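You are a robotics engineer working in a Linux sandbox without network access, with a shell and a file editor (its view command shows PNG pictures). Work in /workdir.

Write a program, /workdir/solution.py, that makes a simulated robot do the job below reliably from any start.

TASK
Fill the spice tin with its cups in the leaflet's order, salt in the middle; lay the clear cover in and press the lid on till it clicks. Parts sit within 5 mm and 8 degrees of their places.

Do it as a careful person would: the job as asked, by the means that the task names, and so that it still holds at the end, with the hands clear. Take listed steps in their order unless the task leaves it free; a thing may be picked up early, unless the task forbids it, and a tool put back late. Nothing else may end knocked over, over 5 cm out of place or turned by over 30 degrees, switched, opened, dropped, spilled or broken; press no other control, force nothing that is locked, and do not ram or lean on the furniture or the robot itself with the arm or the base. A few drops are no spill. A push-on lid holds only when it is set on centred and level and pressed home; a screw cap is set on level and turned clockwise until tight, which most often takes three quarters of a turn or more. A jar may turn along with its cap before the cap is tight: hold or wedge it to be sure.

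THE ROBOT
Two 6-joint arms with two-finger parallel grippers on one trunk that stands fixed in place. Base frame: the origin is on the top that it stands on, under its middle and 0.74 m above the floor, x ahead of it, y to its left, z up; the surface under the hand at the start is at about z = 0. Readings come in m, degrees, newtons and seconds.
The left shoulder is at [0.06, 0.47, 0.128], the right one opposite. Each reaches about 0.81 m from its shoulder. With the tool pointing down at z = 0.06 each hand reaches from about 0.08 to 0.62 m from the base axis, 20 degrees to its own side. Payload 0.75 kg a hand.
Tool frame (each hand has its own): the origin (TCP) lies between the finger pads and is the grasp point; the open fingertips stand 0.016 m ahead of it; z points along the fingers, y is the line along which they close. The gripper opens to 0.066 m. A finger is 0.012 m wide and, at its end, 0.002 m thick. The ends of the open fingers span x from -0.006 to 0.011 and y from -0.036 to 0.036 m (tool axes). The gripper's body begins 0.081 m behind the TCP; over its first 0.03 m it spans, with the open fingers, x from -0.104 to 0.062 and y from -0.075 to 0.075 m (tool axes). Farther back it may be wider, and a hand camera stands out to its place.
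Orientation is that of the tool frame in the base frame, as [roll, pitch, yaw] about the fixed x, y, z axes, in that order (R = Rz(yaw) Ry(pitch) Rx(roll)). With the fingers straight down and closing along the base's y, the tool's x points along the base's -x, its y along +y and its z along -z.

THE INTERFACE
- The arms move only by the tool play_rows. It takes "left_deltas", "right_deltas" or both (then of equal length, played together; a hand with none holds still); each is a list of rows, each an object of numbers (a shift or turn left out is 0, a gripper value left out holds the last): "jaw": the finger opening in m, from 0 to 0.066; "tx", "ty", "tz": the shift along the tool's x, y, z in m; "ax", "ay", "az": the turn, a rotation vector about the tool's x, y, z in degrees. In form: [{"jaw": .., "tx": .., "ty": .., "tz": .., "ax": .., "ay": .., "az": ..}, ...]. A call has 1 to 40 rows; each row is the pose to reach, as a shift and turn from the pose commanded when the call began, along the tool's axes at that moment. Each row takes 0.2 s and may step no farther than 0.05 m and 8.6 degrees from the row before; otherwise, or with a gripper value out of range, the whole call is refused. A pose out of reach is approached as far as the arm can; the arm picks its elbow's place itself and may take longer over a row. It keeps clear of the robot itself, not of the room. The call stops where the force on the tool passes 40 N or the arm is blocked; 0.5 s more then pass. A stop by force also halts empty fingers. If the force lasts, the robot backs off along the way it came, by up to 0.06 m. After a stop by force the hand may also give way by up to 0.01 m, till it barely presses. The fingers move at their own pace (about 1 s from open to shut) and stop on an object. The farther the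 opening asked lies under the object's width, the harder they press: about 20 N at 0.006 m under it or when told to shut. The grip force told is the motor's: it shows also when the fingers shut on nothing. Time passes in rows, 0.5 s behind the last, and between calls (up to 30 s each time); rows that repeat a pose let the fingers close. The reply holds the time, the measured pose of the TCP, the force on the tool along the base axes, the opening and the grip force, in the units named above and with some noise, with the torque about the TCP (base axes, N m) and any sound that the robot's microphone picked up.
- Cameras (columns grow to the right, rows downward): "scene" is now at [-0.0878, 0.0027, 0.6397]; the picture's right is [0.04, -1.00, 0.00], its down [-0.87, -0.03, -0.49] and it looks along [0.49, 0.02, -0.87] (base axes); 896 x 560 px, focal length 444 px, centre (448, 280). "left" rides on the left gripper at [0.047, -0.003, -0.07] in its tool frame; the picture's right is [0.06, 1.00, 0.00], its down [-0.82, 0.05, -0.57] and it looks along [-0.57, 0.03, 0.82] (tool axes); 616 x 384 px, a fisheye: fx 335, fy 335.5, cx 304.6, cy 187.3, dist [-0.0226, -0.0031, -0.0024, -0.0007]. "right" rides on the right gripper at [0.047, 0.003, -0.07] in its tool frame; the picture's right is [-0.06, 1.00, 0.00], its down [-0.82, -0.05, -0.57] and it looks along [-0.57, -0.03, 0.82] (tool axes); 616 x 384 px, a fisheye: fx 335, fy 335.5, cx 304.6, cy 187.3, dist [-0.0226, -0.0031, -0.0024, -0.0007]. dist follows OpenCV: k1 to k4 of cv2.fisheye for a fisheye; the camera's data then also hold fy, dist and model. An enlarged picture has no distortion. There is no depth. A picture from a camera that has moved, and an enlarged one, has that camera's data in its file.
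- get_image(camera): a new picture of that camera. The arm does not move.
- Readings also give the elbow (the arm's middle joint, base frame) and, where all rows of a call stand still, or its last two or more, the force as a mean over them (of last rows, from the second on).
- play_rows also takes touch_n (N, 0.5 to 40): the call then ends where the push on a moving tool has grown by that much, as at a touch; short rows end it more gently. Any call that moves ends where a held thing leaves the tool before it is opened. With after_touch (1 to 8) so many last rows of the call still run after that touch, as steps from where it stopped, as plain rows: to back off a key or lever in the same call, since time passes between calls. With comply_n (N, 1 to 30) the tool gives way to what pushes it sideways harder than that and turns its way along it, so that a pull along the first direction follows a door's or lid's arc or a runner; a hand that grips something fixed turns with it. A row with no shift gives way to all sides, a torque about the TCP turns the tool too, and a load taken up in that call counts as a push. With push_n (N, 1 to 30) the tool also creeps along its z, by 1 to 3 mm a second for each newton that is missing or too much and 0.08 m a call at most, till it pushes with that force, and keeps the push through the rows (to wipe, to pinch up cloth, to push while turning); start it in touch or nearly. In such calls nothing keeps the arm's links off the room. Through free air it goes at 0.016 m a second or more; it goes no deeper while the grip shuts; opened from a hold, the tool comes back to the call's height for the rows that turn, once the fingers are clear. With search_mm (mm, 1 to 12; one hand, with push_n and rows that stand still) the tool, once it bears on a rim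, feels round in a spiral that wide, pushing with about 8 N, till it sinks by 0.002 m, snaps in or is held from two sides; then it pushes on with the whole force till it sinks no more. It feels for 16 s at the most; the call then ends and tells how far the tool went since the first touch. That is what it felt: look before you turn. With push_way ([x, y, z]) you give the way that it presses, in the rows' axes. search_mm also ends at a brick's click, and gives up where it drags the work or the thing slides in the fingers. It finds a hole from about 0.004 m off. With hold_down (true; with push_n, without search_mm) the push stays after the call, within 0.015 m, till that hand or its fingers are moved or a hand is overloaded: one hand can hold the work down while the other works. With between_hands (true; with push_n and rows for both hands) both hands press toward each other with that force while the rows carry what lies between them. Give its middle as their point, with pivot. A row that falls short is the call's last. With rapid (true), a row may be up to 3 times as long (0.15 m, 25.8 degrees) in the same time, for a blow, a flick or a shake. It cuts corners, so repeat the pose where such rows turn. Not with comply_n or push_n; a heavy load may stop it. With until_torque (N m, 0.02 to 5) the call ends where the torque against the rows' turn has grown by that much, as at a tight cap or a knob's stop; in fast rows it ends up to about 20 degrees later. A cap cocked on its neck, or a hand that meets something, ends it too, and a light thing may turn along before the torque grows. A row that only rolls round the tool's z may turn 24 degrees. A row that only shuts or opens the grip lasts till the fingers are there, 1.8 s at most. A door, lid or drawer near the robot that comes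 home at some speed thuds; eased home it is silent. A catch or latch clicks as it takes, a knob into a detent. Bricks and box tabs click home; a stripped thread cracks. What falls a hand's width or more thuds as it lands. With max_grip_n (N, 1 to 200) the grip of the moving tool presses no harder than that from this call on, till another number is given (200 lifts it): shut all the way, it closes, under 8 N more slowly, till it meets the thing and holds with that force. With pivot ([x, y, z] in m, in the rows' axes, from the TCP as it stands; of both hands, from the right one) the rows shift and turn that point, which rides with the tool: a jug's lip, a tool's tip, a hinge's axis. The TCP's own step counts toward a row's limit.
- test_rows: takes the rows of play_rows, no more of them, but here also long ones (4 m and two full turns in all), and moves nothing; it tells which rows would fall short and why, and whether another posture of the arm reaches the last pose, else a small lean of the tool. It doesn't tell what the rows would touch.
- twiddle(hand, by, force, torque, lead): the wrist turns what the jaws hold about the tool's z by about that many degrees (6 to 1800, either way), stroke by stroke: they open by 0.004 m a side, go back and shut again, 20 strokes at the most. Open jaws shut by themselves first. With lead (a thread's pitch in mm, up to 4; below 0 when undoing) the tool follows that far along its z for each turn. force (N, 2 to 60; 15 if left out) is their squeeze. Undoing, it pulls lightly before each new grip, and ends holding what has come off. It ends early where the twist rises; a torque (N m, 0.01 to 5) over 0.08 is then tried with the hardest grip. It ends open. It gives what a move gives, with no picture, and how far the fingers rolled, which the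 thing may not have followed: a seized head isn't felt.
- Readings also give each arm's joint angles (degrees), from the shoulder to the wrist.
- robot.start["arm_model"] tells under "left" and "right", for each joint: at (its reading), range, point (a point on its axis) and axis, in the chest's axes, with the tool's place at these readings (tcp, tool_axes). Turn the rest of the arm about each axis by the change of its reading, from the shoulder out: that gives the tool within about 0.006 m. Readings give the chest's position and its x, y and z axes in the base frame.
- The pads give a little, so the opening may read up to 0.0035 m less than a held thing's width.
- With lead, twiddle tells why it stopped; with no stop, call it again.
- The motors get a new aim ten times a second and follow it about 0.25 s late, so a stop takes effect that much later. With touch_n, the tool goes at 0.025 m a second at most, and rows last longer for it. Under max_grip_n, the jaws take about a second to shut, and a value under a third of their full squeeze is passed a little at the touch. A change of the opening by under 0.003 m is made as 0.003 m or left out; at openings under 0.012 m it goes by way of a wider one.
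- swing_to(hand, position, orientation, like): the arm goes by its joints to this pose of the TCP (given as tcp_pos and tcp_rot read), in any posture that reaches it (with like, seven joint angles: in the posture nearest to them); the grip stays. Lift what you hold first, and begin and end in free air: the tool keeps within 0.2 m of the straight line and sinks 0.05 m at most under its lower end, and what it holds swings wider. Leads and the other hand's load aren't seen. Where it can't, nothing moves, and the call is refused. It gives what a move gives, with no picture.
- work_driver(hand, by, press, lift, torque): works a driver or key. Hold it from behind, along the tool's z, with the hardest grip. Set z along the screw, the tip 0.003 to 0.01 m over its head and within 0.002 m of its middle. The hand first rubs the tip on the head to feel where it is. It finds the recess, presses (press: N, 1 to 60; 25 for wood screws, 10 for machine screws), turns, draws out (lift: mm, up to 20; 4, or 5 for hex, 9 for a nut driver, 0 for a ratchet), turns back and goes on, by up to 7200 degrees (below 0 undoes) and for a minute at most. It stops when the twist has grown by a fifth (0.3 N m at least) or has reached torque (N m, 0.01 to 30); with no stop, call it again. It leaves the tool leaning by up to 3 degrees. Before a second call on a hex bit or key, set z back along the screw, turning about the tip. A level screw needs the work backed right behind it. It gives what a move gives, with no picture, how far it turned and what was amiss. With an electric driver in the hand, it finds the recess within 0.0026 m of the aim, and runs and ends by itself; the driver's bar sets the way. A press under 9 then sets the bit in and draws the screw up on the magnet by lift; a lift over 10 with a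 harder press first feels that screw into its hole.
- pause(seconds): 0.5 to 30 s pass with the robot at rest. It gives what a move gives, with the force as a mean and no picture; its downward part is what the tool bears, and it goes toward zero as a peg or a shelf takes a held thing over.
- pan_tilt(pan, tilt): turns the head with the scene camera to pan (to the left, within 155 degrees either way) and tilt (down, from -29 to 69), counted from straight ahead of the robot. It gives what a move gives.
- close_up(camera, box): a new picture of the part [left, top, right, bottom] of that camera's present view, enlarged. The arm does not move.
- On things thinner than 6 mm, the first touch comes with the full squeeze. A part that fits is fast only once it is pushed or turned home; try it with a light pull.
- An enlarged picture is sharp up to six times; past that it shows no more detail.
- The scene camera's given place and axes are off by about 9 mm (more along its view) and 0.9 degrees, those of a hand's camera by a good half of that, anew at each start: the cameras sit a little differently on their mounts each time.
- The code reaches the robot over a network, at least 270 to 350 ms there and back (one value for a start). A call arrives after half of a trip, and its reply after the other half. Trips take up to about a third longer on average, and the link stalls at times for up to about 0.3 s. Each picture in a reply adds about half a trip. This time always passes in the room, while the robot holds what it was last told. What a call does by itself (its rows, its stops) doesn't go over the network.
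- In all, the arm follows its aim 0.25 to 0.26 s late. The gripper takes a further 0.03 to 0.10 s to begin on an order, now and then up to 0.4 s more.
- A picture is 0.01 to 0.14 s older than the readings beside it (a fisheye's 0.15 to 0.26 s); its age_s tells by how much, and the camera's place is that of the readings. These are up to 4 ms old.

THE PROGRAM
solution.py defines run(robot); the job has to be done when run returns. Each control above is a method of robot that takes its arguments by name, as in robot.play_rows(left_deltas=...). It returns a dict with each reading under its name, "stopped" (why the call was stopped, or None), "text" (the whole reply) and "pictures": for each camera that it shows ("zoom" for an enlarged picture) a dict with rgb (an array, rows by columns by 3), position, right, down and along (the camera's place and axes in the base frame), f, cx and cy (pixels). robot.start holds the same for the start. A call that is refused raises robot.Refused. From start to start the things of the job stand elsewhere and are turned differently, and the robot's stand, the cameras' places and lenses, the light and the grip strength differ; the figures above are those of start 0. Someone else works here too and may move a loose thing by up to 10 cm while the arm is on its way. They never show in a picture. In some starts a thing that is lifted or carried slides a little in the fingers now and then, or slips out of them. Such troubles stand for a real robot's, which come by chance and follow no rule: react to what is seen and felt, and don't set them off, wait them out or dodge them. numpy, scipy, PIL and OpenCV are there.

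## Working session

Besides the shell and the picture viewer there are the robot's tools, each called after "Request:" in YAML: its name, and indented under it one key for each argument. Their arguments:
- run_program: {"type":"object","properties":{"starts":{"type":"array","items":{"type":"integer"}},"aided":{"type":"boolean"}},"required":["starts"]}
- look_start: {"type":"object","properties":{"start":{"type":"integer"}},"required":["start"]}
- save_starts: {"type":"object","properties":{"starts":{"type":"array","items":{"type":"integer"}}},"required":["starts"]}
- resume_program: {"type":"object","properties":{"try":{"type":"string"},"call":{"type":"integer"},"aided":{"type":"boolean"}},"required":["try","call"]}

Start 0 reads:
t: 0.0
left_tcp_pos: [0.2973, 0.2948, 0.3515]
left_tcp_rot: [179.5, -0.6, 180.0]
left_ft_force: [-0.5, -0.3, -0.7]
left_moment: [0.01, -0.01, -0.01]
left_opening: 0.0659
left_gripper_force: 0.0
left_joint angles: [36.5, -7.1, 0.0, 73.9, 0.0, 114.0, 36.4]
left_elbow: [0.078, 0.4571, 0.4331]
right_tcp_pos: [0.2877, -0.0224, 0.2326]
right_tcp_rot: [-179.1, -0.4, -179.7]
right_ft_force: [0.2, 1.3, 0.1]
right_moment: [-0.03, 0.04, -0.03]
right_opening: 0.0659
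right_gripper_force: 0.1
right_joint angles: [63.0, 34.8, 0.0, 37.3, 0.0, 108.9, 62.7]
right_elbow: [0.1598, -0.274, 0.3399]
chest position: [0.0001, -0.0001, 0.128]
chest axes: [[1.0, 0.0004, 0.0], [-0.0004, 1.0, 0.0], [0.0, 0.0, 1.0]]
head pan, tilt: [2.1, 60.6]
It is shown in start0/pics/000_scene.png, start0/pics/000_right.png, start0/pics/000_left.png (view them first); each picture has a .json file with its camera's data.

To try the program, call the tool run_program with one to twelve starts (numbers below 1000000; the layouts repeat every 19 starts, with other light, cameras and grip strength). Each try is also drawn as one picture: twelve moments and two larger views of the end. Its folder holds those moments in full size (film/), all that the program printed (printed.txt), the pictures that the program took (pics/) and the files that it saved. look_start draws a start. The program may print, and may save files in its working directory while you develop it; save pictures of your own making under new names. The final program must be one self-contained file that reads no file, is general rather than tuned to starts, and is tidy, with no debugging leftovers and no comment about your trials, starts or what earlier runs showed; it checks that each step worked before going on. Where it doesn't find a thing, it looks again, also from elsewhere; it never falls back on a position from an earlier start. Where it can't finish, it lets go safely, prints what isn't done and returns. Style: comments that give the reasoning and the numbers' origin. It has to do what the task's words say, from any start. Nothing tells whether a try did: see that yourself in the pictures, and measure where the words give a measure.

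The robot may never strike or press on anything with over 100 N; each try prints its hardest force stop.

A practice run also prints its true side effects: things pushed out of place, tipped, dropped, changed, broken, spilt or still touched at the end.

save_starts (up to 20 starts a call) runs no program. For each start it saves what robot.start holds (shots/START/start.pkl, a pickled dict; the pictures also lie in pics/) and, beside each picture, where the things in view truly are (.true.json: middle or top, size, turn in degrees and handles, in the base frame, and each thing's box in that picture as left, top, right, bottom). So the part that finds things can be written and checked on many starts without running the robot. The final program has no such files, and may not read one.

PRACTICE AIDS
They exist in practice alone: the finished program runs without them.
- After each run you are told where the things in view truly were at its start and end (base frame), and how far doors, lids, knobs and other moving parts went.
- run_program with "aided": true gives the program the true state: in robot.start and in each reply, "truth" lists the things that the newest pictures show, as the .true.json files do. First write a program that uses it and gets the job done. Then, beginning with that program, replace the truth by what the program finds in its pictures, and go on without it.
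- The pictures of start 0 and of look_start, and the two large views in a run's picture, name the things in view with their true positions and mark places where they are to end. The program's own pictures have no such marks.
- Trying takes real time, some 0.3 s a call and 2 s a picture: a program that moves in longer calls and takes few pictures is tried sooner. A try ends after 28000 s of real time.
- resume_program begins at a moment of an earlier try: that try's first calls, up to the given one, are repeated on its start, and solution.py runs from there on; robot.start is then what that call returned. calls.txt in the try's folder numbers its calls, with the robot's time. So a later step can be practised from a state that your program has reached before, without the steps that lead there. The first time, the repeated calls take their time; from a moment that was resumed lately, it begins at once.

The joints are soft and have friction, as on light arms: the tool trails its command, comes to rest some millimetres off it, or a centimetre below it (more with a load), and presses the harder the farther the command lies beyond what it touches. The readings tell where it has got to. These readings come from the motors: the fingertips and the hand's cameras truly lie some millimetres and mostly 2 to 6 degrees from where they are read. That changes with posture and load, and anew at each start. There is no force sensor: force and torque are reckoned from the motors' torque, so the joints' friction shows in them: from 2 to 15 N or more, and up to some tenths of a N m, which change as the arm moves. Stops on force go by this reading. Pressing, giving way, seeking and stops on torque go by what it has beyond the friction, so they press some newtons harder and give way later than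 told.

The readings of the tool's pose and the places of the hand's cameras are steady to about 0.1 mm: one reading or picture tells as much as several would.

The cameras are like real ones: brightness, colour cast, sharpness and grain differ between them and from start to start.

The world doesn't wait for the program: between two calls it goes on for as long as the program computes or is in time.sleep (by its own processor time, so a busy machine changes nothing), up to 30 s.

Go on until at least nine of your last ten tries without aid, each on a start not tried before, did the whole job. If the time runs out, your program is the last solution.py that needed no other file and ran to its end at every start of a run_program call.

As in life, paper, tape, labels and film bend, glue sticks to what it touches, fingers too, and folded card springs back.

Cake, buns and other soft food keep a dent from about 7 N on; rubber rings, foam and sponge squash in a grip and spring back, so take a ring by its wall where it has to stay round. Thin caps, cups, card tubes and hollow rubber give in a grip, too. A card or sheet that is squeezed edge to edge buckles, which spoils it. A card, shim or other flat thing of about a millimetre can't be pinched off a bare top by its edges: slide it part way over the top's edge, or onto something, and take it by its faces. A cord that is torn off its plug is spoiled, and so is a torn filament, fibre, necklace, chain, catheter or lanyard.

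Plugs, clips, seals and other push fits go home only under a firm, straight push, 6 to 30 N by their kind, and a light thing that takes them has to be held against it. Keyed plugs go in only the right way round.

```bash
cd /workdir; ls -laR . | head -50; for f in start0/pics/*.json; do echo $f; cat $f; echo; done; nproc; free -g; python3 -c "import cv2, scipy, numpy, sys; print(cv2.__version__, scipy.__version__, numpy.__version__, sys.version)"
```

```text
.:
total 16
drwxr-xr-x  4 agent agent 4096 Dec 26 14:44 .
drwxr-xr-x 22 root  root  4096 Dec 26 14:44 ..
drwxr-xr-x  2 agent agent 4096 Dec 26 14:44 pics
drwxr-xr-x  3 agent agent 4096 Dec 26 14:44 start0

./pics:
total 8
drwxr-xr-x 2 agent agent 4096 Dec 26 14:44 .
drwxr-xr-x 4 agent agent 4096 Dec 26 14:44 ..

./start0:
total 12
drwxr-xr-x 3 agent agent 4096 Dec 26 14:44 .
drwxr-xr-x 4 agent agent 4096 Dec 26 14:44 ..
drwxr-xr-x 2 agent agent 4096 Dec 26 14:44 pics

./start0/pics:
total 1304
drwxr-xr-x 2 agent agent   4096 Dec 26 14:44 .
drwxr-xr-x 3 agent agent   4096 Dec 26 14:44 ..
-rw-r--r-- 1 agent agent    274 Jan  1  1970 000_left.json
-rw-r--r-- 1 agent agent 325863 Jan  1  1970 000_left.png
-rw-r--r-- 1 agent agent    279 Jan  1  1970 000_right.json
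-rw-r--r-- 1 agent agent 320844 Jan  1  1970 000_right.png
-rw-r--r-- 1 agent agent    199 Jan  1  1970 000_scene.json
-rw-r--r-- 1 agent agent 661884 Jan  1  1970 000_scene.png
start0/pics/000_left.json
{"position": [0.2507, 0.2909, 0.4219], "right": [-0.0579, 0.9983, 0.0083], "down": [0.8225, 0.043, 0.567], "along": [0.5657, 0.0397, -0.8236], "f": 335.0, "cx": 304.6, "cy": 187.3, "fy": 335.5, "dist": [-0.0226, -0.0031, -0.0024, -0.0007], "model": "fisheye", "age_s": 0.16}
start0/pics/000_right.json
{"position": [0.2411, -0.0187, 0.3039], "right": [0.0557, 0.9983, -0.0162], "down": [0.8208, -0.0365, 0.5699], "along": [0.5684, -0.045, -0.8216], "f": 335.0, "cx": 304.6, "cy": 187.3, "fy": 335.5, "dist": [-0.0226, -0.0031, -0.0024, -0.0007], "model": "fisheye", "age_s": 0.181}
start0/pics/000_scene.json
{"position": [-0.0878, 0.0027, 0.6397], "right": [0.0376, -0.9993, 0.0], "down": [-0.8708, -0.0328, -0.4906], "along": [0.4902, 0.0185, -0.8714], "f": 444.1, "cx": 448.0, "cy": 280.0, "age_s": 0.037}
2
               total        used        free      shared  buff/cache   available
Mem:               3           0           3           0           0           3
Swap:              0           0           0
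4.12.0 1.16.1 2.3.5 3.13.15 (main, Aug  5 2026, 12:25:43) [GCC 15.3.0]
```

View /workdir/start0/pics/000_scene.png

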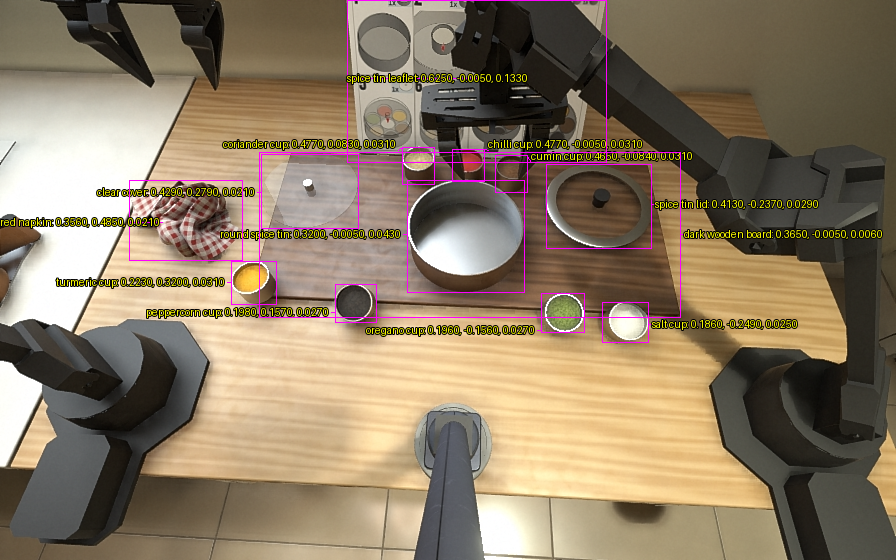

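View /workdir/start0/pics/000_right.png

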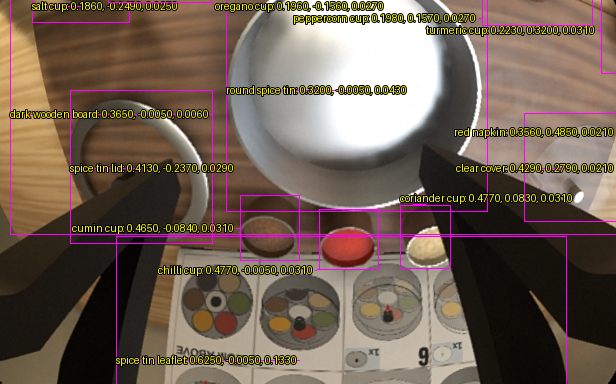

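View /workdir/start0/pics/000_left.png

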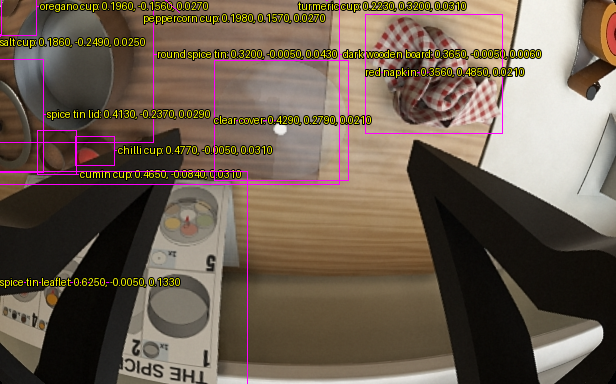

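Request:
save_starts:
  starts: [0,1,2,3,4,5,6,7,8,9,10,11,12,13,14,15,16,17,18]

```text
shots/0: start.pkl, pics/000_scene.true.json, pics/000_right.true.json, pics/000_left.true.json
shots/1: start.pkl, pics/000_scene.true.json, pics/000_right.true.json, pics/000_left.true.json
shots/2: start.pkl, pics/000_scene.true.json, pics/000_right.true.json, pics/000_left.true.json
shots/3: start.pkl, pics/000_scene.true.json, pics/000_right.true.json, pics/000_left.true.json
shots/4: start.pkl, pics/000_scene.true.json, pics/000_right.true.json, pics/000_left.true.json
shots/5: start.pkl, pics/000_scene.true.json, pics/000_right.true.json, pics/000_left.true.json
shots/6: start.pkl, pics/000_scene.true.json, pics/000_right.true.json, pics/000_left.true.json
shots/7: start.pkl, pics/000_scene.true.json, pics/000_right.true.json, pics/000_left.true.json
shots/8: start.pkl, pics/000_scene.true.json, pics/000_right.true.json, pics/000_left.true.json
shots/9: start.pkl, pics/000_scene.true.json, pics/000_right.true.json, pics/000_left.true.json
shots/10: start.pkl, pics/000_scene.true.json, pics/000_right.true.json, pics/000_left.true.json
shots/11: start.pkl, pics/000_scene.true.json, pics/000_right.true.json, pics/000_left.true.json
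shots/12: start.pkl, pics/000_scene.true.json, pics/000_right.true.json, pics/000_left.true.json
shots/13: start.pkl, pics/000_scene.true.json, pics/000_right.true.json, pics/000_left.true.json
shots/14: start.pkl, pics/000_scene.true.json, pics/000_right.true.json, pics/000_left.true.json
shots/15: start.pkl, pics/000_scene.true.json, pics/000_right.true.json, pics/000_left.true.json
shots/16: start.pkl, pics/000_scene.true.json, pics/000_right.true.json, pics/000_left.true.json
shots/17: start.pkl, pics/000_scene.true.json, pics/000_right.true.json, pics/000_left.true.json
shots/18: start.pkl, pics/000_scene.true.json, pics/000_right.true.json, pics/000_left.true.json
```

```bash
cd /workdir; ls -R shots/0; cat shots/0/pics/000_scene.true.json; echo; python3 -c "
import pickle
s=pickle.load(open('shots/0/start.pkl','rb'))
for k,v in s.items():
    if k=='pictures':
        for c,p in v.items():
            print(c,{a:(b if a!='rgb' else b.shape) for a,b in p.items()})
    else: print(k,':',v)
"
```

```text
shots/0:
pics
start.pkl

shots/0/pics:
000_left.json
000_left.png
000_left.true.json
000_right.json
000_right.png
000_right.true.json
000_scene.json
000_scene.png
000_scene.true.json
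{"time_s": 0.0, "things": [{"name": "round spice tin", "centre": [0.32, -0.005, 0.043], "size": [0.183, 0.183, 0.062], "yaw": -90.0, "tilt": 0, "foot_top_z": [0.012, 0.074], "box": [407, 180, 524, 292]}, {"name": "salt cup", "centre": [0.186, -0.249, 0.025], "size": [0.057, 0.057, 0.038], "yaw": 154.0, "tilt": 16, "foot_top_z": [-0.003, 0.054], "box": [602, 302, 648, 342]}, {"name": "turmeric cup", "centre": [0.223, 0.32, 0.031], "size": [0.057, 0.057, 0.038], "yaw": 165.0, "tilt": 0, "foot_top_z": [0.012, 0.05], "box": [231, 261, 276, 304]}, {"name": "chilli cup", "centre": [0.477, -0.005, 0.031], "size": [0.057, 0.057, 0.038], "yaw": -90.0, "tilt": 0, "foot_top_z": [0.012, 0.05], "box": [452, 149, 484, 181]}, {"name": "oregano cup", "centre": [0.196, -0.156, 0.027], "size": [0.057, 0.057, 0.038], "yaw": 119.0, "tilt": 21, "foot_top_z": [-0.005, 0.059], "box": [541, 293, 584, 332]}, {"name": "coriander cup", "centre": [0.477, 0.083, 0.031], "size": [0.057, 0.057, 0.038], "yaw": -90.0, "tilt": 0, "foot_top_z": [0.012, 0.05], "box": [402, 147, 434, 184]}, {"name": "peppercorn cup", "centre": [0.198, 0.157, 0.027], "size": [0.057, 0.057, 0.038], "yaw": 71.0, "tilt": 23, "foot_top_z": [-0.004, 0.059], "box": [335, 284, 376, 322]}, {"name": "cumin cup", "centre": [0.465, -0.084, 0.031], "size": [0.057, 0.057, 0.038], "yaw": -13.0, "tilt": 0, "foot_top_z": [0.012, 0.05], "box": [495, 155, 527, 192]}, {"name": "clear cover", "centre": [0.429, 0.279, 0.021], "size": [0.173, 0.173, 0.018], "yaw": -90.0, "tilt": 0, "foot_top_z": [0.012, 0.03], "box": [261, 154, 358, 228]}, {"name": "spice tin lid", "centre": [0.413, -0.237, 0.029], "size": [0.182, 0.182, 0.034], "yaw": -90.0, "tilt": 0, "foot_top_z": [0.012, 0.046], "box": [546, 164, 651, 248]}, {"name": "dark wooden board", "centre":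 [0.365, -0.005, 0.006], "size": [0.68, 0.31, 0.012], "yaw": -90.0, "tilt": 0, "foot_top_z": [0.0, 0.012], "box": [259, 152, 680, 317]}, {"name": "spice tin leaflet", "centre": [0.625, -0.005, 0.133], "size": [0.42, 0.193, 0.265], "yaw": -90.0, "tilt": 0, "foot_top_z": [0.0, 0.265], "box": [347, 0, 606, 162]}, {"name": "red napkin", "centre": [0.356, 0.485, 0.021], "corners": [[0.276, 0.422, 0.007], [0.341, 0.385, 0.003], [0.406, 0.58, 0.016], [0.35, 0.577, 0.014]], "top_z": 0.06, "own_corners": [[0.315, 0.506, 0.001], [0.341, 0.385, 0.003], [0.331, 0.545, 0.03], [0.366, 0.573, 0.001]], "lies_open": 0.2, "box": [129, 180, 242, 260]}]}
stopped : None
text : t: 0.0
left_tcp_pos: [0.2973, 0.2948, 0.3515]
left_tcp_rot: [179.5, -0.6, 180.0]
left_ft_force: [-0.5, -0.3, -0.7]
left_moment: [0.01, -0.01, -0.01]
left_opening: 0.0659
left_gripper_force: 0.0
left_joint angles: [36.5, -7.1, 0.0, 73.9, 0.0, 114.0, 36.4]
left_elbow: [0.078, 0.4571, 0.4331]
right_tcp_pos: [0.2877, -0.0224, 0.2326]
right_tcp_rot: [-179.1, -0.4, -179.7]
right_ft_force: [0.2, 1.3, 0.1]
right_moment: [-0.03, 0.04, -0.03]
right_opening: 0.0659
right_gripper_force: 0.1
right_joint angles: [63.0, 34.8, 0.0, 37.3, 0.0, 108.9, 62.7]
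right_elbow: [0.1598, -0.274, 0.3399]
chest position: [0.0001, -0.0001, 0.128]
chest axes: [[1.0, 0.0004, 0.0], [-0.0004, 1.0, 0.0], [0.0, 0.0, 1.0]]
head pan, tilt: [2.1, 60.6]
t : 0.0
left_tcp_pos : [0.2973, 0.2948, 0.3515]
left_tcp_rot : [179.5, -0.6, 180.0]
left_ft_force : [-0.5, -0.3, -0.7]
left_moment : [0.01, -0.01, -0.01]
left_opening : 0.0659
left_gripper_force : 0.0
left_joint angles : [36.5, -7.1, 0.0, 73.9, 0.0, 114.0, 36.4]
left_elbow : [0.078, 0.4571, 0.4331]
right_tcp_pos : [0.2877, -0.0224, 0.2326]
right_tcp_rot : [-179.1, -0.4, -179.7]
right_ft_force : [0.2, 1.3, 0.1]
right_moment : [-0.03, 0.04, -0.03]
right_opening : 0.0659
right_gripper_force : 0.1
right_joint angles : [63.0, 34.8, 0.0, 37.3, 0.0, 108.9, 62.7]
right_elbow : [0.1598, -0.274, 0.3399]
chest position : [0.0001, -0.0001, 0.128]
chest axes : [[1.0, 0.0004, 0.0], [-0.0004, 1.0, 0.0], [0.0, 0.0, 1.0]]
head pan, tilt : [2.1, 60.6]
scene {'position': array([-0.0878,  0.0027,  0.6397]), 'right': array([ 0.0376, -0.9993,  0.    ]), 'down': array([-0.8708, -0.0328, -0.4906]), 'along': array([ 0.4902,  0.0185, -0.8714]), 'f': 444.1, 'cx': 448.0, 'cy': 280.0, 'age_s': 0.037, 'rgb': (560, 896, 3)}
right {'position': array([ 0.2411, -0.0187,  0.3039]), 'right': array([ 0.0557,  0.9983, -0.0162]), 'down': array([ 0.8208, -0.0365,  0.5699]), 'along': array([ 0.5684, -0.045 , -0.8216]), 'f': 335.0, 'cx': 304.6, 'cy': 187.3, 'fy': 335.5, 'dist': array([-0.0226, -0.0031, -0.0024, -0.0007]), 'model': 'fisheye', 'age_s': 0.181, 'rgb': (384, 616, 3)}
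left {'position': array([0.2507, 0.2909, 0.4219]), 'right': array([-0.0579,  0.9983,  0.0083]), 'down': array([0.8225, 0.043 , 0.567 ]), 'along': array([ 0.5657,  0.0397, -0.8236]), 'f': 335.0, 'cx': 304.6, 'cy': 187.3, 'fy': 335.5, 'dist': array([-0.0226, -0.0031, -0.0024, -0.0007]), 'model': 'fisheye', 'age_s': 0.16, 'rgb': (384, 616, 3)}
arm_model : {'left': {'at': [36.49, -7.09, 0.0, 73.89, 0.0, 114.01, 36.37], 'range': [[-175.0, 175.0], [-104.0, 70.0], [0.0, 0.0], [2.0, 178.0], [-175.0, 175.0], [-105.0, 126.0], [-175.0, 175.0]], 'point': [[0.06, 0.47, -0.048], [0.06, 0.47, 0.0], [0.06, 0.47, 0.0], [0.0777, 0.4569, 0.3051], [0.2255, 0.3476, 0.3839], [0.2994, 0.2929, 0.4233], [0.2982, 0.2938, 0.3185]], 'axis': [[0.0, 0.0, -1.0], [0.5947, 0.804, 0.0], [0.0, 0.0, 0.0], [0.5947, 0.804, 0.0], [-0.739, 0.5466, -0.3939], [0.5946, 0.804, 0.0001], [0.0113, -0.0085, 0.9999]], 'slides': [False, False, False, False, False, False, False], 'tcp': [0.2972, 0.2946, 0.2235], 'tool_axes': [[-0.9999, 0.0012, 0.0105], [0.0013, 1.0, 0.0084], [-0.0105, 0.0085, -0.9999]]}, 'right': {'at': [63.04, 34.82, 0.0, 37.27, 0.04, 108.89, 62.73], 'range': [[-175.0, 175.0], [-104.0, 70.0], [0.0, 0.0], [2.0, 178.0], [-175.0, 175.0], [-105.0, 126.0], [-175.0, 175.0]], 'point': [[0.06, -0.47, -0.048], [0.06, -0.47, 0.0], [0.06, -0.47, 0.0], [0.1598, -0.2737, 0.2123], [0.2461, -0.1041, 0.2738], [0.2892, -0.0193, 0.3045], [0.2884, -0.0208, 0.1998]], 'axis': [[0.0, 0.0, 1.0], [-0.8913, 0.4533, 0.0], [0.0, 0.0, 0.0], [-0.8913, 0.4533, 0.0], [0.4314, 0.8482, 0.3074], [-0.8914, 0.4531, 0.0007], [-0.0085, -0.0151, -0.9999]], 'slides': [False, False, False, False, False, False, False], 'tcp': [0.2876, -0.0223, 0.1048], 'tool_axes': [[-1.0, -0.0048, 0.0077], [-0.005, 0.9999, -0.015], [-0.0077, -0.0151, -0.9999]]}}
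```

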